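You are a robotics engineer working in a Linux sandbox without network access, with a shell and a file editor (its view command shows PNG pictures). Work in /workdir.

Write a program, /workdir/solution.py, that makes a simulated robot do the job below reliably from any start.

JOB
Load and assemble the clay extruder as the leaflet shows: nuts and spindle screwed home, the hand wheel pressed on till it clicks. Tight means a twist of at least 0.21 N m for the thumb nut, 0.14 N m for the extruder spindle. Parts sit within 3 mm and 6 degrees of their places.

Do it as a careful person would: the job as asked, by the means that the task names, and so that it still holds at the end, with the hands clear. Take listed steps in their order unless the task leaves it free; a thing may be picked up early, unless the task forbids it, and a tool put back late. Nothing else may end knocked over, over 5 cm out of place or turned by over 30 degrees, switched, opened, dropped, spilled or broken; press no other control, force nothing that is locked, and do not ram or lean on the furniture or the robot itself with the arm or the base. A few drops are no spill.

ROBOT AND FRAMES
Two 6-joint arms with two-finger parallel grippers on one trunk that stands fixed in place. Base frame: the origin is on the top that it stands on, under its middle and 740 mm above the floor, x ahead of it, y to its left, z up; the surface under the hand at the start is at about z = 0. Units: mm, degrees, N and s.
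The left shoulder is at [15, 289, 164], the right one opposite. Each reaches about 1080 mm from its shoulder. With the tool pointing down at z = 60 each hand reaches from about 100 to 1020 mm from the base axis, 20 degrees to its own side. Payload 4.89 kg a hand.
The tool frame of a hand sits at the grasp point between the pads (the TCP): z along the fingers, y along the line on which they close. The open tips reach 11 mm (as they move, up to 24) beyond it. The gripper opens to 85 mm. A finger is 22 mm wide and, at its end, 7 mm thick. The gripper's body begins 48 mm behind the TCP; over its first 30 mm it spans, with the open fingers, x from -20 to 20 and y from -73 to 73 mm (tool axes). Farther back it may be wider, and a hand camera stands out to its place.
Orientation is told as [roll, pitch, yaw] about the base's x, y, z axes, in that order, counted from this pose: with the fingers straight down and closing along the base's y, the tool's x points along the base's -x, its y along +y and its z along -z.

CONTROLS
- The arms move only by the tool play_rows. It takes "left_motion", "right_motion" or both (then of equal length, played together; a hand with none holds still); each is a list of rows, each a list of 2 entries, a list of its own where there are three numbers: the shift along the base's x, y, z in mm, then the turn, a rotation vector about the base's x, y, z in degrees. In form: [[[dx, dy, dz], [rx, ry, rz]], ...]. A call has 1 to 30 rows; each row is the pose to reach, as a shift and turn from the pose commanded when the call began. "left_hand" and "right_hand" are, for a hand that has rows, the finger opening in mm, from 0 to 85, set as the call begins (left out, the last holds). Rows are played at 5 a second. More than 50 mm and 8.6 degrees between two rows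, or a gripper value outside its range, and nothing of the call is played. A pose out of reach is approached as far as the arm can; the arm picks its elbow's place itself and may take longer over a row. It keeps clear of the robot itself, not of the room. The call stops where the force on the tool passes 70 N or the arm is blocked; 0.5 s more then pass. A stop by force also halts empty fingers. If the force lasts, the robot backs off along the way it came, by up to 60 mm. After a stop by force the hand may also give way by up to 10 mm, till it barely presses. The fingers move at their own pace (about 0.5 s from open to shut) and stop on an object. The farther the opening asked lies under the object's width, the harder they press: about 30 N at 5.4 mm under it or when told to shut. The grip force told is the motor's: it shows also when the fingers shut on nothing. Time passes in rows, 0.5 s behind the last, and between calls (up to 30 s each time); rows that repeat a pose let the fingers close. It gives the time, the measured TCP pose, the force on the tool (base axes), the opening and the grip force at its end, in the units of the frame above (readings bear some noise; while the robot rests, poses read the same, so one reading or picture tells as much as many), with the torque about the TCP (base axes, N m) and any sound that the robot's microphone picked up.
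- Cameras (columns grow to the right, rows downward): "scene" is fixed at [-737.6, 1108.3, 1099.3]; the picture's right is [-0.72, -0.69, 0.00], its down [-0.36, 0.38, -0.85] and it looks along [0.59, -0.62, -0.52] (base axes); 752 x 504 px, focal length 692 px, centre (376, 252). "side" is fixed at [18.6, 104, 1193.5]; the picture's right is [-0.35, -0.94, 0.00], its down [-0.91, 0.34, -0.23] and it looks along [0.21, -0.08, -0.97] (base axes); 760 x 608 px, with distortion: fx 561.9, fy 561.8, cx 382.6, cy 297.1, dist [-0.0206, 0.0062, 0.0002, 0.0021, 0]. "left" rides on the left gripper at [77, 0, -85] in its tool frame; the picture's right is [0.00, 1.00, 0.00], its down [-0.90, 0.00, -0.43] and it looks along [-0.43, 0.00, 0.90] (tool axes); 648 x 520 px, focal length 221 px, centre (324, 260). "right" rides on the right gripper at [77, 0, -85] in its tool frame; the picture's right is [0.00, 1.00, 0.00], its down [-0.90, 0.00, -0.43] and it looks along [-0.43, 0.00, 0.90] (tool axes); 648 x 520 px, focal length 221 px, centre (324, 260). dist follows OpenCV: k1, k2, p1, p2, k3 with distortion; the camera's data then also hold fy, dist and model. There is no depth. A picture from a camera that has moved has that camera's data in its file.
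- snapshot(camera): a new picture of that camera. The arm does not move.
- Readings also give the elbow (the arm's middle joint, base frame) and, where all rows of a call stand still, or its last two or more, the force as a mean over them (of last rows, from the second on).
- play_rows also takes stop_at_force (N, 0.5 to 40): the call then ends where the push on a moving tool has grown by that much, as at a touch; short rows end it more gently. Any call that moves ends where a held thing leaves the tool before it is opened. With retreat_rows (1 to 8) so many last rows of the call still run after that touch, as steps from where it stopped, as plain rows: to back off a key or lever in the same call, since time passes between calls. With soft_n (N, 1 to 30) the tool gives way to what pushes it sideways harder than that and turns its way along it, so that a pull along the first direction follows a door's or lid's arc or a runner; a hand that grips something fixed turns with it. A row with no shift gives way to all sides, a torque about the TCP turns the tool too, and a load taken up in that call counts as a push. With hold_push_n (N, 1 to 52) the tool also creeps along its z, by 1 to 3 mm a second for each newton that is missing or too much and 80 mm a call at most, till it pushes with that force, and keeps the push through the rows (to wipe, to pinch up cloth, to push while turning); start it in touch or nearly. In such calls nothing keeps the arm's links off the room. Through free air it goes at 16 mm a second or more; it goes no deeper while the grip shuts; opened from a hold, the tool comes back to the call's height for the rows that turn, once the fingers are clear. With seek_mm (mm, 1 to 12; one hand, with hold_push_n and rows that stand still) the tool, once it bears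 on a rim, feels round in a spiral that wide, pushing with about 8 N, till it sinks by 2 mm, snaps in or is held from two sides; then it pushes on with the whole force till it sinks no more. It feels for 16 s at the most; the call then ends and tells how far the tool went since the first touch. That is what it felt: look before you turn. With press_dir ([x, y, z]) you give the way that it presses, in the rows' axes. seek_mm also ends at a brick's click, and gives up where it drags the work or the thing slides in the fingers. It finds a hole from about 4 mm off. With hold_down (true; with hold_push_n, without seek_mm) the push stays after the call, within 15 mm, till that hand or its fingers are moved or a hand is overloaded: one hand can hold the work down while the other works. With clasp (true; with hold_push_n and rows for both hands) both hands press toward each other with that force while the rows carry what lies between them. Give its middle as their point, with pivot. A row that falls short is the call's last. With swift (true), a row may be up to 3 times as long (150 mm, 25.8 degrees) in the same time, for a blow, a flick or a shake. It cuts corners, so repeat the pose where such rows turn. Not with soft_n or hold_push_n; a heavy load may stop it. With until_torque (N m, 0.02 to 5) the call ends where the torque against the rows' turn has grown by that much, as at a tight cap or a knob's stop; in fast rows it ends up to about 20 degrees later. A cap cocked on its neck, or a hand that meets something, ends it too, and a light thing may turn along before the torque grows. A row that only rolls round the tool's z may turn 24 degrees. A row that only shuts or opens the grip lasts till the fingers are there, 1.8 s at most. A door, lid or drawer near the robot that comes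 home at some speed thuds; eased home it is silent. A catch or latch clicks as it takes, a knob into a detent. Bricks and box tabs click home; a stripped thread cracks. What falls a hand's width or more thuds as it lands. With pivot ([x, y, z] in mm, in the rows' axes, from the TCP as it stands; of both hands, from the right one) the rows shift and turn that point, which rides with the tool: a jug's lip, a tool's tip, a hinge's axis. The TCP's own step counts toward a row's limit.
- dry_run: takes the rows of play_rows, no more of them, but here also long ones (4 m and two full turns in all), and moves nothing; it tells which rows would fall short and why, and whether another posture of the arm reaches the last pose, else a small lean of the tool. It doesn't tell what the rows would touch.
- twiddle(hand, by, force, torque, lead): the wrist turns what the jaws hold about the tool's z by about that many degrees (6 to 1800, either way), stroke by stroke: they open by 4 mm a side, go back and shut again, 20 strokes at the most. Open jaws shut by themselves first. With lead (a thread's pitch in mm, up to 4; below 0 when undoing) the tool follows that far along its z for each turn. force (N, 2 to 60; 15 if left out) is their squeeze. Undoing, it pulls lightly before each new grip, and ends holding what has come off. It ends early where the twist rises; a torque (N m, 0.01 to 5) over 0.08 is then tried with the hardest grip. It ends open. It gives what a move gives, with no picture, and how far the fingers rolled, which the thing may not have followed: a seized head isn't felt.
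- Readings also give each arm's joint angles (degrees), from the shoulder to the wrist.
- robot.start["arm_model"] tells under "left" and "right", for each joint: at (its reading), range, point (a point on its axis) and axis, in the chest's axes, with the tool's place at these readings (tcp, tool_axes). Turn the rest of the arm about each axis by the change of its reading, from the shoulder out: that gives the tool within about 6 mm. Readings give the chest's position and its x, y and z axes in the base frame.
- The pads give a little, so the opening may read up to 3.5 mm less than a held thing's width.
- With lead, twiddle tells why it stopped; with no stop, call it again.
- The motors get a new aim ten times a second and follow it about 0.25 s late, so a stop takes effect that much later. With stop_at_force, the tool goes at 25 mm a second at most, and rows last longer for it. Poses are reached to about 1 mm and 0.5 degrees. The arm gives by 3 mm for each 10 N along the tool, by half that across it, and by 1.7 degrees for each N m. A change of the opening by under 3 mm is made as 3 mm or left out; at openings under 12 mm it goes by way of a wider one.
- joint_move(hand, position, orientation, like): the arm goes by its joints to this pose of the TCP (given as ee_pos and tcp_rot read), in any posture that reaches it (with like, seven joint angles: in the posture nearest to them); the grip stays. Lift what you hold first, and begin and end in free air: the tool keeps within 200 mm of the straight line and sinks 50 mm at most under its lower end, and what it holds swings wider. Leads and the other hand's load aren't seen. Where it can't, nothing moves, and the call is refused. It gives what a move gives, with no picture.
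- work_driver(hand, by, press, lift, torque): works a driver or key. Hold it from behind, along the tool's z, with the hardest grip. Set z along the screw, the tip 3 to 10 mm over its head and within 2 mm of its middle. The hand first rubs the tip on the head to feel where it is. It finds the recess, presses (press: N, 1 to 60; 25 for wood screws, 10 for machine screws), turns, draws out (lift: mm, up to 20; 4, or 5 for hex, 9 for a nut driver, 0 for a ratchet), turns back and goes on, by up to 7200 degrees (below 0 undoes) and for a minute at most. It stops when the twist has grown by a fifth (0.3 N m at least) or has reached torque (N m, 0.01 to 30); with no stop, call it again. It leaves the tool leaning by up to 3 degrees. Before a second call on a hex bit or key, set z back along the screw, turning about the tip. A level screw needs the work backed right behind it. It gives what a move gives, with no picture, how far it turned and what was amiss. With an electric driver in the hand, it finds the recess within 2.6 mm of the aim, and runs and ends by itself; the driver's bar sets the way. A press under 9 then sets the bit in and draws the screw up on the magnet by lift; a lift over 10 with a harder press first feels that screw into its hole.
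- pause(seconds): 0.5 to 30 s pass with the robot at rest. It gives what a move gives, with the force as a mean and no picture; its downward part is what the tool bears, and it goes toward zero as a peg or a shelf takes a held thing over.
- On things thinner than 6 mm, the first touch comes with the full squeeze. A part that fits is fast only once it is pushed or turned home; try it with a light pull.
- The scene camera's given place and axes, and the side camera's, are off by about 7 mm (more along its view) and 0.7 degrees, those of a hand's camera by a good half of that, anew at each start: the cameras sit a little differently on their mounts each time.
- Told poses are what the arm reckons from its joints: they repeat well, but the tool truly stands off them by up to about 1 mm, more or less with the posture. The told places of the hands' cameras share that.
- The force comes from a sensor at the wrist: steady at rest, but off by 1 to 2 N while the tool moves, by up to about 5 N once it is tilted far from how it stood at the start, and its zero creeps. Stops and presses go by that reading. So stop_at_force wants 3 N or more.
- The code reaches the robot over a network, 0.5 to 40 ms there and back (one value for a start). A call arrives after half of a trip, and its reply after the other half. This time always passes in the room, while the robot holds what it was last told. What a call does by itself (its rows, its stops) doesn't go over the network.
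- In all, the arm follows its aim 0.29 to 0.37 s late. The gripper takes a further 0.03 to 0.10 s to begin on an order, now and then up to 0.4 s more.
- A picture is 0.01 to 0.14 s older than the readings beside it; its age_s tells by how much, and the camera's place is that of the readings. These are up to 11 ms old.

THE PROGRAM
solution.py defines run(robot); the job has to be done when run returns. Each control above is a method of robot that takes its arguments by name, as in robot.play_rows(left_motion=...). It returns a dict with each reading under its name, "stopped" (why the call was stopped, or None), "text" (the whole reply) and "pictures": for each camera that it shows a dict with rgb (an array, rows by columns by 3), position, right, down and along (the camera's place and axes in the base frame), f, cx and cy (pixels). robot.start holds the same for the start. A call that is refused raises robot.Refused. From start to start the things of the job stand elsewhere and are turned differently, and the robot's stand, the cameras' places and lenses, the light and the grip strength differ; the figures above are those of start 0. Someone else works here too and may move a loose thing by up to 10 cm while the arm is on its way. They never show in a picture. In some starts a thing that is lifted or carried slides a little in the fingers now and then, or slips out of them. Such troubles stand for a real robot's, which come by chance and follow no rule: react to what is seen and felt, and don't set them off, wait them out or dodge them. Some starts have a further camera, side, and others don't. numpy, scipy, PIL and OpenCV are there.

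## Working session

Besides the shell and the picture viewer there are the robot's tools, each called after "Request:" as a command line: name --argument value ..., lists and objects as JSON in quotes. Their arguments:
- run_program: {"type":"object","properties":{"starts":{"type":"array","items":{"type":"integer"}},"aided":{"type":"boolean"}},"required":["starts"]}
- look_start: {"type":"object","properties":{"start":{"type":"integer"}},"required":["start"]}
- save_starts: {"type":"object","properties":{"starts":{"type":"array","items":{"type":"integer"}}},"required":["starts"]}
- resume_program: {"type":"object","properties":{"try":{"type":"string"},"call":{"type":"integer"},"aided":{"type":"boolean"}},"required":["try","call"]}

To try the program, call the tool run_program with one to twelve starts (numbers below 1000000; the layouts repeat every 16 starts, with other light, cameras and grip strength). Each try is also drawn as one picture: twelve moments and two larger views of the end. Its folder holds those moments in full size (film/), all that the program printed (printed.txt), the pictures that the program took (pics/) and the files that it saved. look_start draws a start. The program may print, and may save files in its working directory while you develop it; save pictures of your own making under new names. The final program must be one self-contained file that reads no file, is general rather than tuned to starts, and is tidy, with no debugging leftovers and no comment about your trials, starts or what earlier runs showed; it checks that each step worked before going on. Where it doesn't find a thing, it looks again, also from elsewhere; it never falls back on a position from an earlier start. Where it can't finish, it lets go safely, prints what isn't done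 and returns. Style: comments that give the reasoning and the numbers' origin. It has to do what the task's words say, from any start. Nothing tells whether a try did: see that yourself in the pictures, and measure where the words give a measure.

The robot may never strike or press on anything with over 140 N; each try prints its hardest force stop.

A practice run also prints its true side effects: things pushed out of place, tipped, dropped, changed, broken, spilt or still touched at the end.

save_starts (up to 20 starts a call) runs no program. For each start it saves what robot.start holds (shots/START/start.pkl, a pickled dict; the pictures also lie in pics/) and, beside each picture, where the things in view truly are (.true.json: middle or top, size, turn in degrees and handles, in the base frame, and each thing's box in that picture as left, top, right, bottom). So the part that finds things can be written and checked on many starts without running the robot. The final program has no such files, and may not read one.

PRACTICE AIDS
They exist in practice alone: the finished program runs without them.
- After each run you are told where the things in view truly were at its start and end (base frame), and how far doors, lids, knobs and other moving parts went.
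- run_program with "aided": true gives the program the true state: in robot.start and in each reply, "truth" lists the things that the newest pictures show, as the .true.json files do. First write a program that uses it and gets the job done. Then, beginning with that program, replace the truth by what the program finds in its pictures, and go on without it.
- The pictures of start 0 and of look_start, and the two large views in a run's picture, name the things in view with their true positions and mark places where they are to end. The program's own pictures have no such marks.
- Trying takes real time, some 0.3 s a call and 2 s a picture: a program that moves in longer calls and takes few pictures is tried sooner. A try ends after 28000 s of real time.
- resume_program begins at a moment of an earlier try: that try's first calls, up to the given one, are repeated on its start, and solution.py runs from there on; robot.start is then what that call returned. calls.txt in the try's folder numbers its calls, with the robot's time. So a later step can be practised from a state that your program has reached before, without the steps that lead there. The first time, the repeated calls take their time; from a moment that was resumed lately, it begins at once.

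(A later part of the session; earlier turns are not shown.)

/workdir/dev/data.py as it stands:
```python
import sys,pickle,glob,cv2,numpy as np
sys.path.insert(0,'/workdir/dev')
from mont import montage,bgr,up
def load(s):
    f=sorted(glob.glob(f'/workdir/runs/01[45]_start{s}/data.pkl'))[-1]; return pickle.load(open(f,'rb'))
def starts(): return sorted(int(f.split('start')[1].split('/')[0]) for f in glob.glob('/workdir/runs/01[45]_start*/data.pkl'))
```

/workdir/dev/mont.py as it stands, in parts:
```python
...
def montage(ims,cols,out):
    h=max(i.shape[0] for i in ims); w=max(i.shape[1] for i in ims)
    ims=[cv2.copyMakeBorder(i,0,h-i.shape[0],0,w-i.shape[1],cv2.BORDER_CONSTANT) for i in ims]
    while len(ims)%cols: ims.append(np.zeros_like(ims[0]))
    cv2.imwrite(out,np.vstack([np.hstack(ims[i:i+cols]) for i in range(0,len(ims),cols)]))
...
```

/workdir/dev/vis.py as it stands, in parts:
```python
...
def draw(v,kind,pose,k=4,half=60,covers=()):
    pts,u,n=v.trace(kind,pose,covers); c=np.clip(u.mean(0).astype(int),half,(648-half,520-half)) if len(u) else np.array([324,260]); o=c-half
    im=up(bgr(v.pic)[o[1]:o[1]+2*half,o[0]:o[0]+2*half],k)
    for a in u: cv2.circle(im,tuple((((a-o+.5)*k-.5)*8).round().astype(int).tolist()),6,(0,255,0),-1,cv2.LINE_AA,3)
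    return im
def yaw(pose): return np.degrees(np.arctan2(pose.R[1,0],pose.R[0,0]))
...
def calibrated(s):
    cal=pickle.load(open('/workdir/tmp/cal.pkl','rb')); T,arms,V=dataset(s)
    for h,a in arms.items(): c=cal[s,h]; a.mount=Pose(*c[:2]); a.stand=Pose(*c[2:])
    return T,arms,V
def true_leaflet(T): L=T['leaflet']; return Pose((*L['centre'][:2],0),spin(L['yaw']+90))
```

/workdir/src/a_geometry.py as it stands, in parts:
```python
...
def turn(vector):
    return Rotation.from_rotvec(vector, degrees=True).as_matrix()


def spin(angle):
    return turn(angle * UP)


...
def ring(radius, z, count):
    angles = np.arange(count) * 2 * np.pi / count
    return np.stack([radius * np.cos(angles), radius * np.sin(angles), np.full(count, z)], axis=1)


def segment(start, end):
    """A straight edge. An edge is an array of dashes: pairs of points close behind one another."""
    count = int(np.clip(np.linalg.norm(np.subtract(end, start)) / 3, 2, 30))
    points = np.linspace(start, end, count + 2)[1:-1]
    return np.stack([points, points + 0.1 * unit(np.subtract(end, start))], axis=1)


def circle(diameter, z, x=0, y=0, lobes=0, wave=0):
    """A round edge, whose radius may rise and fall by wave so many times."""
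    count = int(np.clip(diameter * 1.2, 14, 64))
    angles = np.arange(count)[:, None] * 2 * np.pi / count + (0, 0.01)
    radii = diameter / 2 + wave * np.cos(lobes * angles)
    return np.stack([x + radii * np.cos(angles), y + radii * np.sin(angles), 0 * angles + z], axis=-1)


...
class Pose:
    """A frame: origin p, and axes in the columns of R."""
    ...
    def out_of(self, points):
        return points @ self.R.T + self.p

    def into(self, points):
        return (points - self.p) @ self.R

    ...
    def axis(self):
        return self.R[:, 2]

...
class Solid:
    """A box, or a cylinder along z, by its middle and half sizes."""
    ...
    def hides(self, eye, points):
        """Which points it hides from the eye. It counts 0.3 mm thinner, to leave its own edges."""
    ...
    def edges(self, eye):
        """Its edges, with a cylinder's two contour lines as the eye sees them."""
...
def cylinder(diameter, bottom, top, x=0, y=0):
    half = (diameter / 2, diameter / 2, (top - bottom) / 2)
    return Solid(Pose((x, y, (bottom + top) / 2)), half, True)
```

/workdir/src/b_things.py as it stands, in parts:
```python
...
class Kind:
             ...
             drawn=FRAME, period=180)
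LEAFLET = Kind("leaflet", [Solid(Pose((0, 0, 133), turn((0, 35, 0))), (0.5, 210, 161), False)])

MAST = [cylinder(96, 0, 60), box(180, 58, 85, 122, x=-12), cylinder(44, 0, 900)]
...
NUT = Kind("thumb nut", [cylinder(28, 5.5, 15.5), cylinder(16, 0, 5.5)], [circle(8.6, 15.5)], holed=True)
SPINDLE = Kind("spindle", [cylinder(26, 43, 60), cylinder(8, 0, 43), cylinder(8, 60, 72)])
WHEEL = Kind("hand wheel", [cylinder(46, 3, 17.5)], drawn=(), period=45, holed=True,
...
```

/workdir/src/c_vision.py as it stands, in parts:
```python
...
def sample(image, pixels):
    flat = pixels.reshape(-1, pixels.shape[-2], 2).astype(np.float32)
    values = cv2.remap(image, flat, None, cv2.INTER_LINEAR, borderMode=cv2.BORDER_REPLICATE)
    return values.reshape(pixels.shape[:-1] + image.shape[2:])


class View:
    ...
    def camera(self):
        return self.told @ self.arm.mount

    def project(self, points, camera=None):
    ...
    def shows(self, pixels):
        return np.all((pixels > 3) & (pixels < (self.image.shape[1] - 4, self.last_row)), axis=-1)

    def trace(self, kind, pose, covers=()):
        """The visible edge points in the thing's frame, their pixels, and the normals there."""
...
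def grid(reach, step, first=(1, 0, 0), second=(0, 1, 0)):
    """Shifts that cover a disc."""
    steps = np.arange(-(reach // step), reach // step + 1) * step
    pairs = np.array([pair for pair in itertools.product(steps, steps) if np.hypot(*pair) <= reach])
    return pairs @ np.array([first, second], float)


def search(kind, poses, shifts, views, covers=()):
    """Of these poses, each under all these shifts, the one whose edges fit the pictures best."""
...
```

View /workdir/start0/pics/000_scene.png

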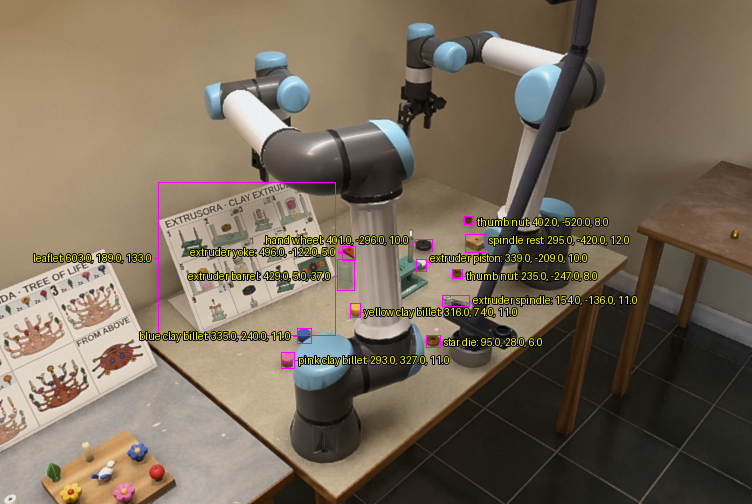

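```bash
cd /workdir; cat dev/t_hue.py; cat dev/t_hover.py; cat dev/mont.py; python -c "
import sys; sys.path.insert(0,'dev')
from data import *
for s in starts():
    D=load(s); T=D['T']
    print(s,len(D['pics']),' '.join(f\"{k.split()[-1][:4] if 'clay' not in k else k[:4]}({t['centre'][0]:.0f},{t['centre'][1]:.0f})\" for k,t in T.items()))
"
```

```text
exec(open('/workdir/dev/vis.py').read())
H={}; H2={}; ims=[]
for s in starts():
    T,arms,V=calibrated(s); t0=time.time()
    cov=MAST+ARM_FEET+[x.placed(true_leaflet(T)) for x in LEAFLET.solids]+[x.placed(arms['left'].stand) for x in FRAME[1:]]
    M=top_view([v for v in V if v.tag=='survey'],cov); t0=time.time()-t0
    for k,t in list(T.items())+[('stand',dict(centre=arms['left'].stand.p+[0,60,0])),('leaf',dict(centre=true_leaflet(T).out_of(np.array([-80,0,0]))))]:
        d=np.linalg.norm(MAP[...,:2]-t['centre'][:2],axis=-1); m=(d<(13 if k!='extruder yoke' else 25))
        H.setdefault(k.replace(' A','').replace(' B',''),[]).append(np.median(M[m],0))
    if s in(27,31): ims+=[np.clip(M[...,2]*3000,0,255).astype(np.uint8),np.clip(np.linalg.norm(M[...,:2],axis=-1)*1500,0,255).astype(np.uint8)]
print(t0)
for k,h in H.items():
    if len(h)>8: h=np.array(h); print(f'{k:20}',np.round(h.mean(0),3).tolist(),'min',np.round(h.min(0),3).tolist(),'max',np.round(h.max(0),3).tolist())
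montage([up(i,1.6) for i in ims],2,'tmp/a.png')
exec(open('/workdir/dev/vis.py').read())
E_={}; ims={}
for s in starts():
    T,arms,V=calibrated(s)
    for v in V:
        k=v.tag[6:]
        if not v.tag.startswith('hover') or k not in KINDS or k=='extruder spindle': continue
        K=KINDS[k]; t=T[k]; p0=Pose((*t['centre'][:2],0)).shifted([2,-2,0])
        p=search(K,[Pose(p0.p,spin(a)) for a in np.arange(0,K.period or 1,3 if K is YOKE else 6)],grid(8,1),[v])
        p,q=fit(K,p,[v],(5,5,0,0,0,10 if K.period else 0))
        e=(p.p-t['centre'])[:2]; tool=Pose(*v.pic['tool']); ax=unit(tool.R[:2,0]); 
        dy=(yaw(p)-t['yaw']+K.period/2)%K.period-K.period/2 if K.period else 0
        E_.setdefault(K.name,[]).append((e@ax,e@[-ax[1],ax[0]],dy,q,s)); ims.setdefault(K.name,[]).append((np.hypot(*e),draw(v,K,p,4,45)))
for k,e in E_.items():
    e=np.array(e); print(f'{k:14}',e.mean(0)[:4],'sd',e.std(0)[:4],'max',np.abs(e).max(0)[:3],'minq',e[:,3].min().round(2))
montage([max(v,key=lambda a:a[0])[1] for v in ims.values()]+[ims['barrel'][3][1]],5,'tmp/a.png')
import sys,pickle,cv2,numpy as np
def montage(ims,cols,out):
    h=max(i.shape[0] for i in ims); w=max(i.shape[1] for i in ims)
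    ims=[cv2.copyMakeBorder(i,0,h-i.shape[0],0,w-i.shape[1],cv2.BORDER_CONSTANT) for i in ims]
    while len(ims)%cols: ims.append(np.zeros_like(ims[0]))
    cv2.imwrite(out,np.vstack([np.hstack(ims[i:i+cols]) for i in range(0,len(ims),cols)]))
def bgr(p): return np.ascontiguousarray(p['rgb'][...,::-1])
def up(im,k): return cv2.resize(im,None,fx=k,fy=k,interpolation=cv2.INTER_CUBIC)
if __name__=='__main__':
    # mont.py run ids cols [x0,y0,x1,y1,scale]
    P=pickle.load(open(sys.argv[1]+'/pics.pkl','rb'))
    ids=eval('list('+sys.argv[2]+')'); cols=int(sys.argv[3])
    ims=[]
    for i in ids:
        im=bgr(P[i])
        if len(sys.argv)>4:
            x0,y0,x1,y1,k=eval(sys.argv[4]); im=up(im[y0:y1,x0:x1],k)
        im=im.copy(); cv2.putText(im,f"{i} {P[i].get('tag','')}",(3,14),0,0.5,(0,255,255),1)
        ims.append(im)
    montage(ims,cols,sys.argv[5] if len(sys.argv)>5 else '/workdir/tmp/a.png')
16 34 die(95,28) barr(429,5) pink(293,327) yell(316,74) pist(339,-209) yoke(496,-122) A(235,-247) B(403,-519) spin(154,-136) whee(401,-296) leaf(603,189) rest(295,-420) blue(335,240) die(235,135) clay(195,800) clay(195,732) clay(265,801) stan(265,800) cand(335,800)
17 33 die(135,109) barr(370,-101) pink(185,275) yell(286,-171) pist(275,-290) yoke(454,-181) A(86,-50) B(154,1) spin(-3,-233) whee(188,-457) leaf(470,302) blue(285,290) rest(245,-370) die(185,185)
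18 35 die(109,-1) barr(142,205) pink(241,166) yell(430,23) pist(203,71) yoke(344,-229) A(222,-2) B(256,-122) spin(483,-265) whee(486,-79) leaf(573,331) blue(335,340) rest(295,-320) die(235,235)
19 35 die(305,232) barr(31,144) pink(196,208) yell(326,70) pist(95,13) yoke(379,-112) A(353,-414) B(195,-111) spin(106,-196) whee(263,-256) leaf(498,286) rest(195,-320) blue(235,340) die(135,235)
20 34 die(320,134) barr(191,-7) pink(141,293) yell(421,-45) pist(482,-163) yoke(367,-250) A(440,-108) B(243,-104) spin(175,-185) whee(214,-484) leaf(582,166) blue(335,240) rest(295,-420) die(235,135) clay(195,800) clay(265,801) clay(195,732) stan(265,800) cand(335,800)
21 35 die(94,-61) barr(289,207) pink(368,-2) yell(149,218) pist(130,53) yoke(461,-206) A(234,-101) B(439,64) spin(303,-126) whee(143,-167) leaf(510,418) rest(245,-270) blue(285,390) die(185,285)
22 35 die(398,174) barr(307,300) pink(106,111) yell(389,268) pist(242,221) yoke(352,-136) A(226,146) B(161,45) spin(211,-150) whee(484,-38) leaf(596,356) blue(335,440) rest(295,-220) die(235,335)
23 35 die(129,34) barr(349,209) pink(166,200) yell(382,-140) pist(559,-206) yoke(493,-56) A(207,84) B(209,-3) spin(188,-234) whee(208,-80) leaf(593,276) rest(295,-320) blue(335,340) die(235,235)
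24 35 die(116,228) barr(395,171) pink(379,82) yell(132,3) pist(277,-141) yoke(403,-182) A(172,125) B(291,-237) spin(196,-134) whee(402,-59) leaf(563,283) blue(285,340) rest(245,-320) die(185,235)
25 35 die(431,27) barr(429,126) pink(148,124) yell(414,384) pist(220,90) yoke(158,16) A(116,-117) B(406,-76) spin(384,-274) whee(328,-37) leaf(566,404) blue(335,440) die(235,335) rest(295,-220)
26 35 die(184,-117) barr(158,351) pink(319,156) yell(389,222) pist(249,-184) yoke(366,-285) A(290,-258) B(253,-67) spin(503,-171) whee(356,-139) leaf(555,217) rest(295,-320) blue(335,340) die(235,235)
27 33 die(178,396) barr(-7,156) pink(70,104) yell(250,214) pist(181,144) yoke(408,-40) A(400,-339) B(245,-412) spin(241,-210) whee(190,-116) leaf(473,243) blue(285,340) rest(245,-320) die(185,235) clay(215,832) clay(145,832)
28 35 die(412,265) barr(308,321) pink(226,130) yell(450,103) pist(317,-308) yoke(287,-27) A(449,-80) B(271,-137) spin(224,-298) whee(203,58) leaf(582,413) rest(295,-220) die(235,335) blue(335,440)
29 35 die(187,70) barr(385,148) pink(168,234) yell(274,171) pist(145,-85) yoke(283,-207) A(431,-256) B(186,-7) spin(528,-156) whee(54,-173) leaf(542,204) blue(335,340) rest(295,-320) die(235,235)
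30 35 die(202,62) barr(379,69) pink(281,349) yell(134,197) pist(398,-298) yoke(489,-36) A(354,-185) B(323,-250) spin(269,-168) whee(185,-44) leaf(608,278) rest(295,-370) blue(335,290) die(235,185)
31 35 die(59,75) barr(247,97) pink(282,183) yell(390,-14) pist(227,-273) yoke(525,-175) A(264,-157) B(338,-178) spin(328,-110) whee(427,-80) leaf(449,288) rest(245,-370) blue(285,290) die(185,185)
```

```bash
cd /workdir; cat > dev/t_leaf0.py <<'E'
exec(open('/workdir/dev/vis.py').read())
ims=[]
for s in (25,31):
    T,arms,V=calibrated(s)
    for v in [v for v in V if v.tag=='survey' and v.arm.name=='left']:
        im=bgr(v.pic).copy()
        pts,u,n=v.trace(LEAFLET,true_leaflet(T))
        for a in u: cv2.circle(im,tuple((a*8).round().astype(int).tolist()),10,(0,255,0),-1,cv2.LINE_AA,3)
        ims.append(im[:340])
montage(ims,3,'tmp/a.png')
E
python dev/t_leaf0.py
```

```text
(no output)
```

View /workdir/tmp/a.png

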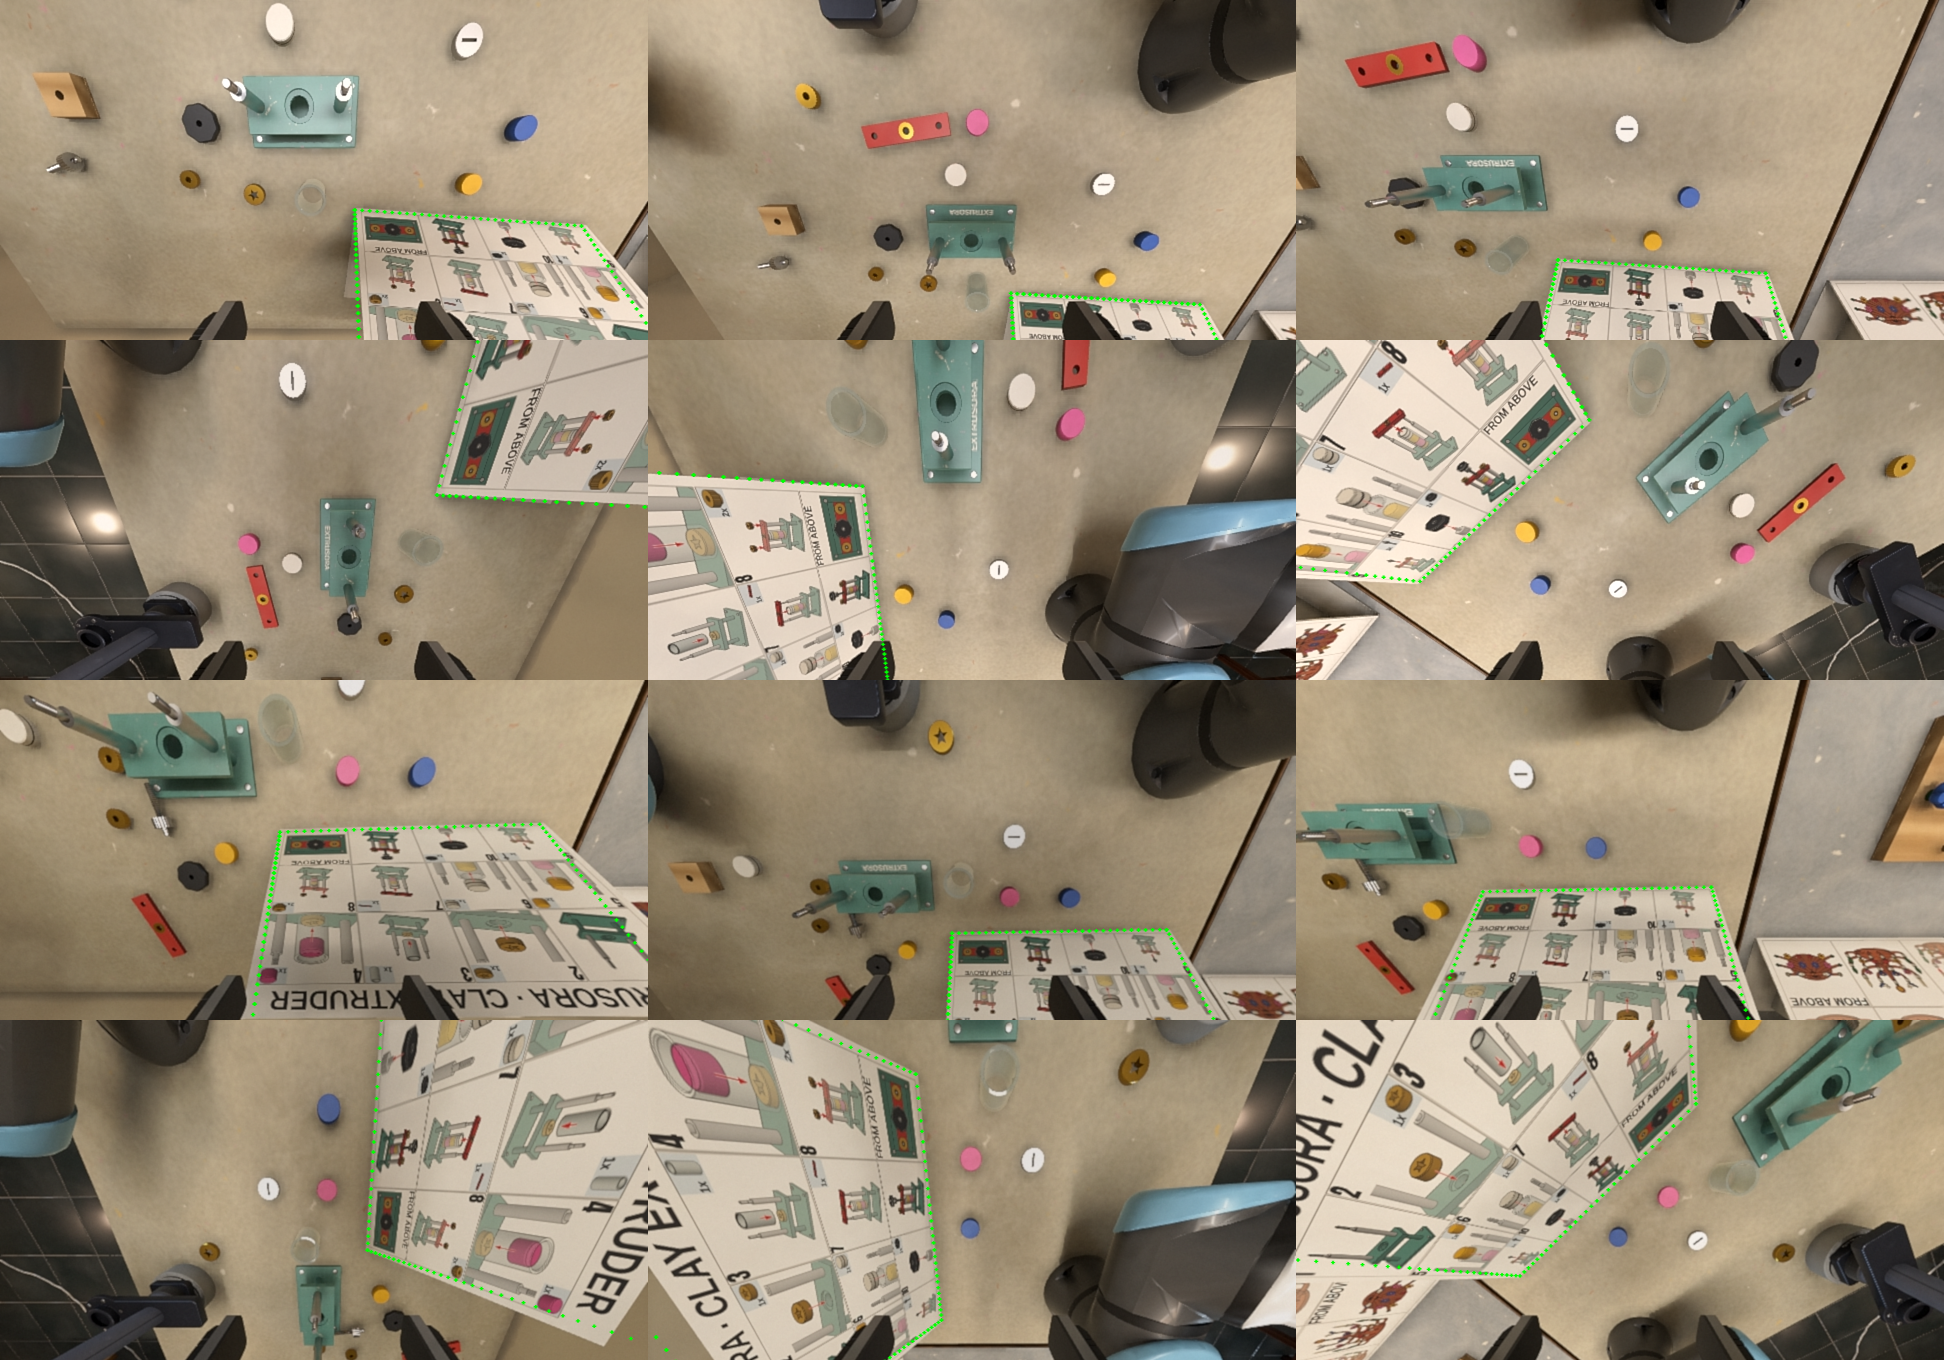

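```bash
cd /workdir; cat > dev/t_leaf1.py <<'E'
exec(open('/workdir/dev/vis.py').read())
def leaf(t,w,L,x0=-92.3):
    a=np.radians(t); return Kind('l',[Solid(Pose((x0+L/2*np.sin(a),0,1+L/2*np.cos(a)),turn((0,t,0))),(0.5,w/2,L/2),False)])
sets=[]
for s in (25,31,18,21,29):
    T,arms,V=calibrated(s); print(T['leaflet'])
    sets.append((true_leaflet(T),[v for v in V if v.tag=='survey' and v.arm.name=='left']))
for t in (18,20,22,24,25,26,28,30):
  for w in (414,420,426):
    K=leaf(t,w,266/np.cos(np.radians(t))); r=[fit(K,p,V,(4,4,0,0,0,1),reaches=(3,2,1.5)) for p,V in sets]
    print(t,w,np.round([q for _,q in r],2),np.mean([p0.into(p.p) for (p,_),(p0,_) in zip(r,sets)],0))
E
python dev/t_leaf1.py
```

```text
{'name': 'leaflet', 'centre': [566.0, 404.0, 133.0], 'size': [420.0, 193.0, 265.0], 'yaw': -94.0, 'tilt': 0, 'foot_top_z': [0.0, 265.0]}
{'name': 'leaflet', 'centre': [449.0, 288.0, 133.0], 'size': [420.0, 193.0, 265.0], 'yaw': -89.0, 'tilt': 0, 'foot_top_z': [0.0, 265.0]}
{'name': 'leaflet', 'centre': [573.0, 331.0, 133.0], 'size': [420.0, 193.0, 265.0], 'yaw': -81.0, 'tilt': 0, 'foot_top_z': [0.0, 265.0]}
{'name': 'leaflet', 'centre': [510.0, 418.0, 133.0], 'size': [420.0, 193.0, 265.0], 'yaw': -92.0, 'tilt': 0, 'foot_top_z': [0.0, 265.0]}
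{'name': 'leaflet', 'centre': [542.0, 204.0, 133.0], 'size': [420.0, 193.0, 265.0], 'yaw': -91.0, 'tilt': 0, 'foot_top_z': [0.0, 265.0]}
18 414 [0.65 0.36 0.51 0.61 0.61] [-2.26 -1.09  0.  ]
18 420 [0.66 0.36 0.55 0.61 0.62] [-2.27  0.21  0.  ]
18 426 [0.65 0.35 0.55 0.61 0.61] [-2.26  1.89  0.  ]
20 414 [0.69 0.42 0.5  0.64 0.63] [-2.2  -0.99  0.  ]
20 420 [0.69 0.42 0.56 0.63 0.65] [-2.2   0.16  0.  ]
20 426 [0.68 0.4  0.55 0.62 0.63] [-2.21  1.94  0.  ]
22 414 [0.72 0.44 0.51 0.67 0.64] [-2.28 -0.89  0.  ]
22 420 [0.72 0.44 0.58 0.67 0.66] [-2.26  0.16  0.  ]
22 426 [0.71 0.42 0.58 0.66 0.64] [-2.25  1.95  0.  ]
24 414 [0.76 0.46 0.54 0.73 0.64] [-2.3  -1.13  0.  ]
24 420 [0.76 0.47 0.62 0.73 0.67] [-2.29  0.18  0.  ]
24 426 [0.75 0.44 0.58 0.72 0.63] [-2.25  1.97  0.  ]
25 414 [0.78 0.46 0.56 0.76 0.64] [-2.33 -1.29  0.  ]
25 420 [0.78 0.49 0.63 0.75 0.68] [-2.32  0.16  0.  ]
25 426 [0.77 0.45 0.6  0.75 0.64] [-2.29  1.96  0.  ]
26 414 [0.8  0.49 0.62 0.79 0.62] [-2.35 -1.86  0.  ]
26 420 [0.8  0.53 0.65 0.79 0.69] [-2.33  0.21  0.  ]
26 426 [0.79 0.48 0.61 0.78 0.65] [-2.29  2.06  0.  ]
28 414 [0.82 0.59 0.68 0.82 0.73] [-2.34 -0.23  0.  ]
28 420 [0.83 0.63 0.74 0.81 0.73] [-2.46  0.06  0.  ]
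28 426 [0.81 0.56 0.68 0.82 0.69] [-2.3   1.95  0.  ]
30 414 [0.81 0.7  0.71 0.76 0.67] [-2.52 -1.6   0.  ]
30 420 [0.79 0.69 0.73 0.77 0.75] [-2.4  -0.01  0.  ]
30 426 [0.84 0.72 0.8  0.79 0.8 ] [-2.4   1.81  0.  ]
```

```bash
cd /workdir; sed -i 's/for t in (18,20,22,24,25,26,28,30)/for t in (28,29,30,31,32)/; s/for w in (414,420,426)/for w in (420,423,426)/; s/x0=-92.3/x0=-95/; s/; print(T\[.leaflet.\])//' dev/t_leaf1.py; python dev/t_leaf1.py
```

```text
28 420 [0.83 0.63 0.74 0.81 0.73] [0.22 0.07 0.  ]
28 423 [0.84 0.61 0.72 0.84 0.75] [0.37 1.02 0.  ]
28 426 [0.81 0.56 0.67 0.82 0.68] [0.4  1.97 0.  ]
29 420 [0.79 0.67 0.76 0.79 0.72] [ 0.1  -0.01  0.  ]
29 423 [0.85 0.74 0.83 0.82 0.81] [0.26 0.87 0.  ]
29 426 [0.84 0.67 0.72 0.83 0.73] [0.4  1.81 0.  ]
30 420 [0.8  0.69 0.73 0.77 0.75] [ 0.29 -0.01  0.  ]
30 423 [0.79 0.69 0.84 0.76 0.78] [0.04 0.89 0.  ]
30 426 [0.84 0.72 0.8  0.79 0.8 ] [0.29 1.82 0.  ]
31 420 [0.78 0.64 0.78 0.72 0.76] [ 0.27 -0.01  0.  ]
31 423 [0.77 0.63 0.77 0.74 0.69] [0.19 0.81 0.  ]
31 426 [0.8  0.66 0.8  0.72 0.78] [0.22 1.72 0.  ]
32 420 [0.77 0.58 0.73 0.69 0.71] [ 0.29 -0.36  0.  ]
32 423 [0.76 0.56 0.73 0.7  0.65] [0.22 0.33 0.  ]
32 426 [0.77 0.6  0.73 0.71 0.72] [0.21 1.36 0.  ]
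```

```bash
cd /workdir; python - <<'E'
import re
s=open('src/b_things.py').read()
s=s.replace('''LEAFLET = Kind("leaflet", [Solid(Pose((0, 0, 133), turn((0, 35, 0))), (0.5, 210, 161), False)])
''','''CARD = Solid(Pose((-20.5, 0, 132.5), turn((0, 29.5, 0))), (0.5, 211, 152), False)     # faces -x
LEAFLET = Kind("leaflet", [CARD, box(41, 422, 0, 265, x=77), box(75, 422, 0, 130, x=19)], drawn=[CARD])
''')
open('src/b_things.py','w').write(s)
E
cat > dev/t_leaf2.py <<'E'
exec(open('/workdir/dev/vis.py').read())
def find_leaflet(views):
    face = CARD.pose.out_of(np.array([(0, y, z) for y in np.linspace(-195, 195, 9) for z in np.linspace(-140, 140, 6)]))
    places = MAP[150::7, 70:-70:7].reshape(-1, 3) * (1, 1, 0)
    angles = range(-40, 41, 8)
    scores = np.zeros((len(angles), len(places)))
    for view in views:
        printed = cv2.blur(np.float32(np.hypot(*view.slopes)[..., 0] > 0.02), (15, 15))
        for row, angle in enumerate(angles):
            pixels = view.project(places[:, None] + face @ spin(angle).T)
            scores[row] += np.sum((np.minimum(sample(printed, pixels), 0.3) - 0.15) * view.shows(pixels), axis=1)
    row, column = np.unravel_index(np.argmax(scores), scores.shape)
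    p0=Pose(places[column],spin(angles[row]))
    pose = search(LEAFLET, [Pose(places[column], spin(angles[row] + a)) for a in np.arange(-8, 8.1, 1)], grid(32, 2), views)
    return p0,fit(LEAFLET, pose, views, (5, 5, 0, 0, 0, 1), reaches=(4,2.5,1.5))
for s in starts():
    T,arms,V=calibrated(s); t0=time.time()
    p0,(p,q)=find_leaflet([v for v in V if v.tag=='survey']); t=true_leaflet(T)
    print(s,t.into(p0.p),round(yaw(p0)-yaw(t),1),t.into(p.p),round(yaw(p)-yaw(t),1),round(q,2),round(time.time()-t0,1))
E
python dev/t_leaf2.py
```

```text
16 [-10.17   0.77   0.  ] -1.0 [-1.28  0.02  0.  ] -0.5 0.56 2.0
17 [-1.23 -6.59  0.  ] 0.0 [-1.58  2.24  0.  ] -0.4 0.56 1.9
18 [-23.92 -10.39   0.  ] -1.0 [ 0.79 -1.49  0.  ] 0.3 0.69 2.4
19 [ -4.41 -53.75   0.  ] -2.0 [  0.73 -23.34   0.  ] 0.3 0.37 2.2
20 [-9.44  5.19  0.  ] 1.0 [-1.02  0.14  0.  ] -0.6 0.61 2.0
21 [-1.14  3.96  0.  ] 2.0 [0.78 2.23 0.  ] 0.2 0.64 2.5
22 [-128.77 -182.05    0.  ] -25.0 [-113.25 -206.4     0.  ] -26.0 0.09 2.3
23 [-0.07 -1.    0.  ] 4.0 [ 1.4  -0.86  0.  ] 0.4 0.73 2.4
24 [-12.  -8.   0.] 0.0 [ 0.84 -0.9   0.  ] 0.2 0.71 2.3
25 [ 6.19 -2.57  0.  ] -4.0 [0.76 1.81 0.  ] -0.2 0.71 2.4
26 [-3.55 -5.33  0.  ] -3.0 [1.95 4.02 0.  ] -0.3 0.58 2.5
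27 [ -8.71 -51.61   0.  ] -3.0 [ -1.75 -42.94   0.  ] -0.6 0.3 2.0
28 [-10.81 -11.27   0.  ] -4.0 [1.19 1.12 0.  ] -0.3 0.78 2.5
29 [ -93.93 -119.66    0.  ] -31.0 [ -84.74 -115.71    0.  ] -23.0 0.16 2.5
30 [-14.68  -4.3    0.  ] -3.0 [1.28 0.23 0.  ] 0.1 0.67 2.6
31 [ -3.96 -54.94   0.  ] -1.0 [  0.85 -39.53   0.  ] -0.4 0.35 2.5
```

```bash
cd /workdir; cat > dev/t_leaf2.py <<'E'
exec(open('/workdir/dev/vis.py').read())
def find_leaflet(views):
    face = CARD.pose.out_of(np.array([(0, y, z) for y in np.linspace(-195, 195, 14) for z in np.linspace(-140, 100, 6)]))
    places = MAP[150::5, 70:-70:5].reshape(-1, 1, 3) * (1, 1, 0)
    angles = range(-40, 41, 8)
    points = np.concatenate([places + face @ spin(angle).T for angle in angles])
    least = np.full(points.shape[:2], np.inf)
    for view in views:
        printed = cv2.blur(np.float32(np.hypot(*view.slopes)[..., 0] > 0.02), (25, 25))
        pixels = view.project(points)
        least = np.minimum(least, np.where(view.shows(pixels), np.minimum(sample(printed, pixels),0.2), np.inf))
    row, column = divmod(np.argmax(np.nan_to_num(least, posinf=0.08).sum(axis=1)), len(places))
    p0=Pose(places[column,0],spin(angles[row]))
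    pose = search(LEAFLET, [Pose(p0.p, spin(angles[row] + a)) for a in np.arange(-8, 8.1, 1)], grid(40, 2.5), views)
    return p0,fit(LEAFLET, pose, views, (5, 5, 0, 0, 0, 1), reaches=(4,2.5,1.5))
for s in starts():
    T,arms,V=calibrated(s); t0=time.time()
    p0,(p,q)=find_leaflet([v for v in V if v.tag=='survey']); t=true_leaflet(T)
    print(s,t.into(p0.p),round(yaw(p0)-yaw(t),1),t.into(p.p),round(yaw(p)-yaw(t),1),round(q,2),round(time.time()-t0,1))
E
python dev/t_leaf2.py
```

```text
16 [-12.42  -5.55   0.  ] -1.0 [-1.34 -0.    0.  ] -0.5 0.56 2.6
17 [-11.11 -15.67   0.  ] 0.0 [-1.83  2.31  0.  ] -0.5 0.55 2.5
18 [-12.21   5.98   0.  ] -1.0 [ 0.79 -1.49  0.  ] 0.3 0.69 3.1
19 [-13.35   2.62   0.  ] -2.0 [-1.17  1.31  0.  ] -0.1 0.54 3.1
20 [-6.46  4.82  0.  ] 1.0 [-1.02  0.13  0.  ] -0.6 0.61 2.6
21 [ -9.19 -23.33   0.  ] 2.0 [0.77 2.23 0.  ] 0.2 0.64 3.2
22 [-18.28 -23.4    0.  ] -1.0 [ 1.54 -0.23  0.  ] 0.5 0.74 3.1
23 [-18.03   0.26   0.  ] 4.0 [ 1.39 -0.86  0.  ] 0.4 0.73 3.0
24 [-18.   7.   0.] 0.0 [ 0.84 -0.9   0.  ] 0.2 0.71 3.0
25 [-6.4   5.57  0.  ] 4.0 [0.77 1.81 0.  ] -0.2 0.71 3.0
26 [-11.09  12.08   0.  ] -3.0 [1.95 4.02 0.  ] -0.3 0.58 3.0
27 [ -3.68 -12.83   0.  ] 5.0 [-2.38  0.39  0.  ] -0.6 0.58 2.6
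28 [-22.16  -1.46   0.  ] -4.0 [1.19 1.12 0.  ] -0.3 0.78 3.3
29 [-12.19  10.79   0.  ] 1.0 [0.07 0.35 0.  ] -0.1 0.74 3.1
30 [-16.36 -19.5    0.  ] -3.0 [1.28 0.23 0.  ] 0.1 0.67 3.3
31 [-8.96  2.16  0.  ] -1.0 [0.11 1.29 0.  ] -0.6 0.58 3.2
```

```bash
cd /workdir; python - <<'E'
s=open('src/b_things.py').read()
s=s.replace('SPINDLE = Kind("spindle", [cylinder(26, 43, 60), cylinder(8, 0, 43), cylinder(8, 60, 72)])','SPINDLE = Kind("spindle", [cylinder(26, -8.5, 8.5), cylinder(8, -51.5, -8.5), cylinder(8, 8.5, 20.5)])')
open('src/b_things.py','w').write(s)
E
cat > dev/t_spin.py <<'E'
exec(open('/workdir/dev/vis.py').read())
ims=[]
for s in starts():
    T,arms,V=calibrated(s); t=T['extruder spindle']
    hv=[v for v in V if v.tag=='hover extruder spindle']
    c=np.array([*t['centre'][:2],13.])
    sv=sorted([v for v in V if v.tag in('survey','stand') and v.shows(v.project(c))],key=lambda v:np.linalg.norm(v.camera.p-c))[:6]
    t0=time.time()
    p=search(SPINDLE,[Pose(c,spin(a)@turn((0,b,0))) for a in range(0,360,6) for b in (82,)],grid(22,1.5),sv)
    p,q=fit(SPINDLE,p,sv,(3,3,0.5,0,4,6),axes=spin(np.degrees(np.arctan2(p.axis[1],p.axis[0]))))
    p2,q2=fit(SPINDLE,p,hv,(3,3,0.3,0,2,6),axes=spin(np.degrees(np.arctan2(p.axis[1],p.axis[0]))),reaches=(4,2.5,1.5,1.5))
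    f=lambda p:(p.out_of(np.array([0,0,-15.5]))-t['centre'],round(np.degrees(np.arctan2(p.axis[1],p.axis[0])),1),round(p.tilt,1))
    print(s,t['yaw'],t['tilt'],'|',*f(p),round(q,2),'|',*f(p2),round(q2,2),round(time.time()-t0,1))
    ims.append(draw(hv[0],SPINDLE,p2,3,64))
montage(ims,4,'tmp/a.png')
E
python dev/t_spin.py
```

```text
16 167.0 80 | [ 0.18 -0.83 -0.21] 37.1 81.3 0.35 | [-0.33 -0.35 -0.45] 37.1 80.5 0.44 4.0
17 -157.0 80 | [-0.83  0.72 -1.29] 71.3 78.6 0.4 | [-0.31  1.05 -0.98] 71.0 79.7 0.44 3.3
18 -94.0 80 | [ 0.25 -1.11 -0.54] 34.4 82.3 0.36 | [ 1.92 -0.44 -0.48] 37.8 82.6 0.35 3.9
19 -157.0 80 | [0.58 0.15 0.23] -28.1 82.9 0.38 | [-1.18  1.6  -0.15] -28.0 81.4 0.51 3.6
20 -179.0 80 | [-1.92  0.65 -0.64] 46.3 80.4 0.38 | [-0.79 -0.36 -0.66] 50.5 80.4 0.41 3.9
21 -127.0 80 | [-1.2   1.92 -0.68] 98.7 80.9 0.27 | [-1.81  2.88 -0.61] 99.1 81.1 0.22 3.8
22 -162.0 80 | [ 0.07 -0.89  0.2 ] -30.3 81.8 0.4 | [-0.81 -0.93  0.02] -29.2 81.1 0.39 3.6
23 -117.0 80 | [ 0.44  0.16 -1.07] 112.9 80.0 0.33 | [ 0.63  2.39 -0.78] 111.8 81.1 0.49 3.4
24 177.0 80 | [ 5.92  1.06 -0.92] -50.9 79.7 0.3 | [ 5.98  0.98 -1.06] -50.1 79.3 0.27 3.3
25 -27.0 80 | [-0.9   0.79 -0.34] 101.9 81.3 0.42 | [-0.21  0.58 -0.52] 100.6 80.6 0.33 3.7
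26 -150.0 80 | [ 2.2  -0.82 -0.06] -17.8 81.5 0.41 | [ 2.32 -1.32  0.05] -17.8 81.9 0.41 3.6
27 -39.0 80 | [-1.44  0.13  0.32] 89.1 83.4 0.3 | [0.2  1.05 0.35] 88.1 83.6 0.32 3.6
28 163.0 80 | [-1.49 -0.57  0.47] -67.0 84.3 0.34 | [-0.71 -0.97  0.7 ] -65.9 85.1 0.42 3.6
29 40.0 80 | [-0.49 -1.51 -0.9 ] 172.4 78.4 0.44 | [-0.49 -2.65 -0.97] 168.6 78.2 0.29 3.6
30 16.0 80 | [-0.62  0.73 -0.56] -115.3 81.3 0.43 | [-1.22  0.14 -0.71] -115.8 80.8 0.3 3.8
31 -83.0 90 | [ 2.79  0.47 -2.24] 9.2 81.5 0.3 | [ 3.82  0.41 -2.48] 6.8 80.7 0.32 3.9
```

View /workdir/tmp/a.png

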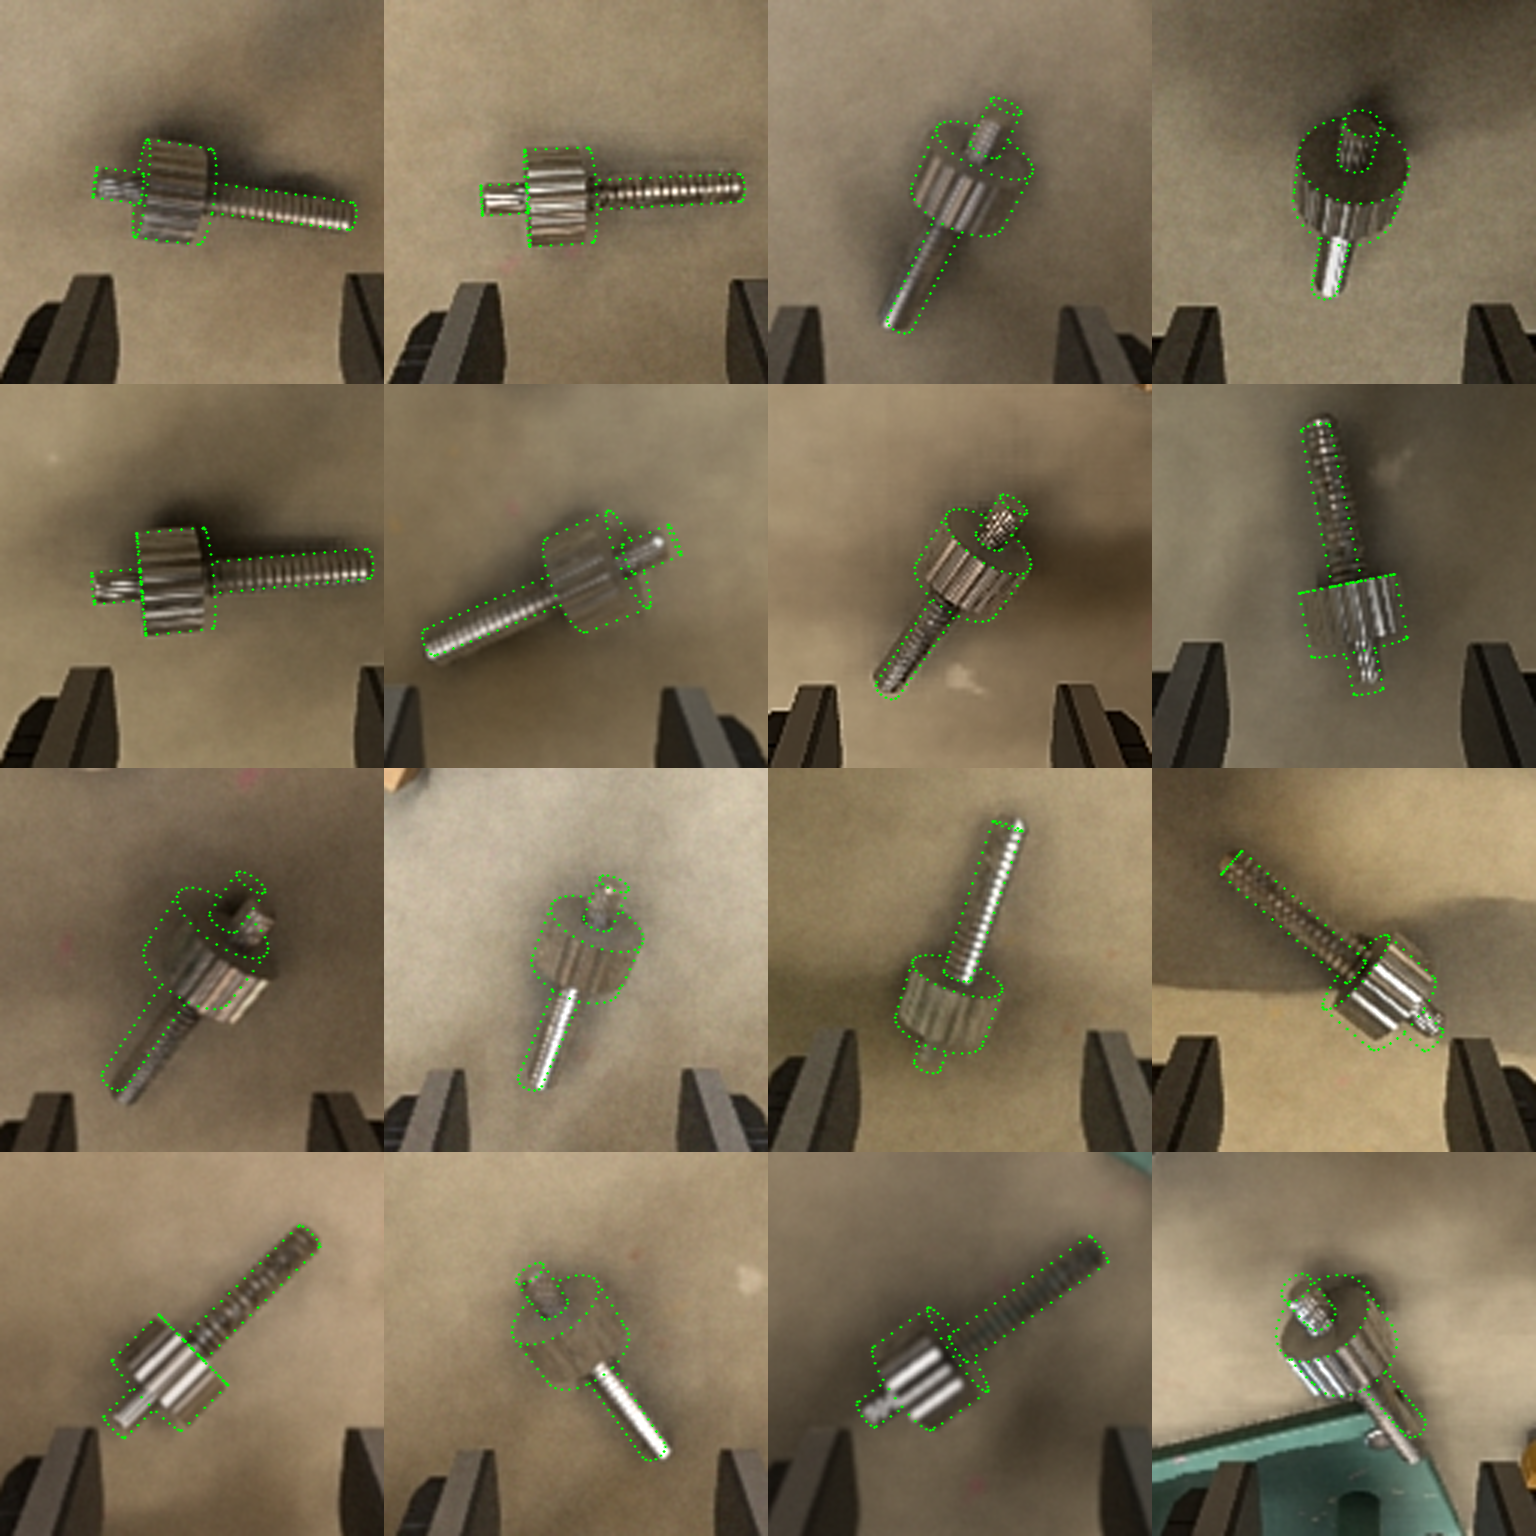

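```bash
cd /workdir; cat > dev/t_spin.py <<'E'
exec(open('/workdir/dev/vis.py').read())
import sys
FL=[segment(p-8*UP,p+8*UP) for p in ring(13,0,10)]
TH=[circle(8,z) for z in np.arange(-48,-10,6.)]
class K2(Kind):
    def outline(self,eye):
        dashes = np.concatenate([solid.edges(eye) for solid in self.solids] + list(self.marks))
        return dashes[~np.any([solid.hides(eye, dashes[:,0]) for solid in self.solids],axis=0)]
SP2=K2('s',SPINDLE.solids,FL+TH)
SP3=K2('s',SPINDLE.solids,FL)
ims=[];E={}
for s in starts():
    T,arms,V=calibrated(s); t=T['extruder spindle']
    hv=[v for v in V if v.tag=='hover extruder spindle']
    c=np.array([*t['centre'][:2],13.])
    sv=sorted([v for v in V if v.tag in('survey','stand') and v.shows(v.project(c))],key=lambda v:np.linalg.norm(v.camera.p-c))[:6]
    hd=lambda p:np.degrees(np.arctan2(p.axis[1],p.axis[0]))
    f=lambda p:(*(spin(hd(p)).T@(p.out_of(np.array([0,0,-15.5]))-t['centre']))[:2],hd(p),p.tilt)
    for nm,K in (('plain',SPINDLE),('both',SP2),('fl',SP3)):
        p=search(K,[Pose(c,spin(a)@turn((0,b,0))) for a in range(0,360,8) for b in (82,)],grid(22,2),sv)
        E.setdefault(nm+' survey',[]).append(f(p))
        for nn,vv in (('hover',hv),('all',hv+sv)):
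            p1=search(K,[Pose(p.p,spin(hd(p)+a)@turn((0,b,0))) for a in range(-10,11,2) for b in (80,90)],grid(8,.7),vv)
            E.setdefault(nm+nn,[]).append(f(p1))
            p2,q2=fit(K,p1,vv,(2,2,0.3,0,1,3),axes=spin(hd(p1)))
            E.setdefault(nm+nn+' fit',[]).append(f(p2))
        if nm=='both': ims.append(draw(hv[0],SPINDLE,p2,3,64))
ref=np.median([np.array(e)[:,2] for e in E.values()],0)
for k,e in E.items():
    e=np.array(e); e[:,2]=(e[:,2]-ref+180)%360-180; print(f'{k:16}',e.mean(0),'sd',e.std(0),'max',np.abs(e).max(0)[:3],'90s',np.nonzero(e[:,3]>85)[0])
montage(ims,4,'tmp/a.png')
E
python dev/t_spin.py
```

```text
plain survey     [ 0.86  0.64 -0.53 82.  ] sd [1.13 1.39 2.04 0.  ] max [3.08 3.71 4.57] 90s []
plainhover       [ 0.47  0.    1.59 83.12] sd [1.26 2.24 3.06 4.64] max [3.13 6.11 7.63] 90s [ 0 10 12 14 15]
plainhover fit   [ 0.49  0.05  1.49 83.03] sd [1.17 2.19 2.81 4.61] max [2.78 5.64 6.8 ] 90s [ 0 10 12 14 15]
plainall         [ 0.64  0.26 -0.28 82.5 ] sd [1.15 1.82 1.54 4.33] max [3.49 5.98 4.  ] 90s [ 7 10 14 15]
plainall fit     [ 0.52  0.33 -0.32 82.39] sd [1.27 1.68 1.5  4.1 ] max [3.7  5.33 3.43] 90s [ 7 10 14 15]
both survey      [-6.88 -0.72 43.47 82.  ] sd [13.59  2.39 76.88  0.  ] max [ 33.44   7.34 178.69] 90s []
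bothhover        [-6.72  0.05 20.47 81.25] sd [12.79  3.03 83.72  3.31] max [ 29.67   6.2  176.69] 90s [ 8 11]
bothhover fit    [-6.85 -0.17 20.51 81.21] sd [12.58  2.83 83.59  3.25] max [ 29.24   6.5  175.59] 90s [ 8 11]
bothall          [-7.1  -0.53 43.84 81.88] sd [13.07  2.12 76.37  3.9 ] max [ 33.8    7.51 180.  ] 90s [ 2  7 15]
bothall fit      [-7.21 -0.41 43.79 82.17] sd [13.04  2.16 76.28  3.63] max [ 34.23   7.53 179.91] 90s [ 2  7 15]
fl survey        [ 0.96  0.67 -1.53 82.  ] sd [1.11 1.32 2.85 0.  ] max [3.08 3.71 8.37] 90s []
flhover          [ 0.73 -0.13  0.47 84.38] sd [1.34 3.09 3.23 4.96] max [3.52 6.3  8.  ] 90s [ 0  1  4  7  9 10 12]
flhover fit      [ 0.98 -0.17  0.36 84.28] sd [1.44 2.97 2.67 4.85] max [4.09 6.32 5.61] 90s [ 0  1  4  7  9 10 12]
flall            [ 0.48  0.25 -0.91 83.12] sd [1.22 1.54 2.27 4.64] max [3.49 4.65 5.31] 90s [ 2  7 10 14 15]
flall fit        [ 0.5   0.31 -0.77 82.94] sd [1.22 1.46 1.75 4.41] max [3.68 4.17 3.69] 90s [ 2  7 10 14 15]
```

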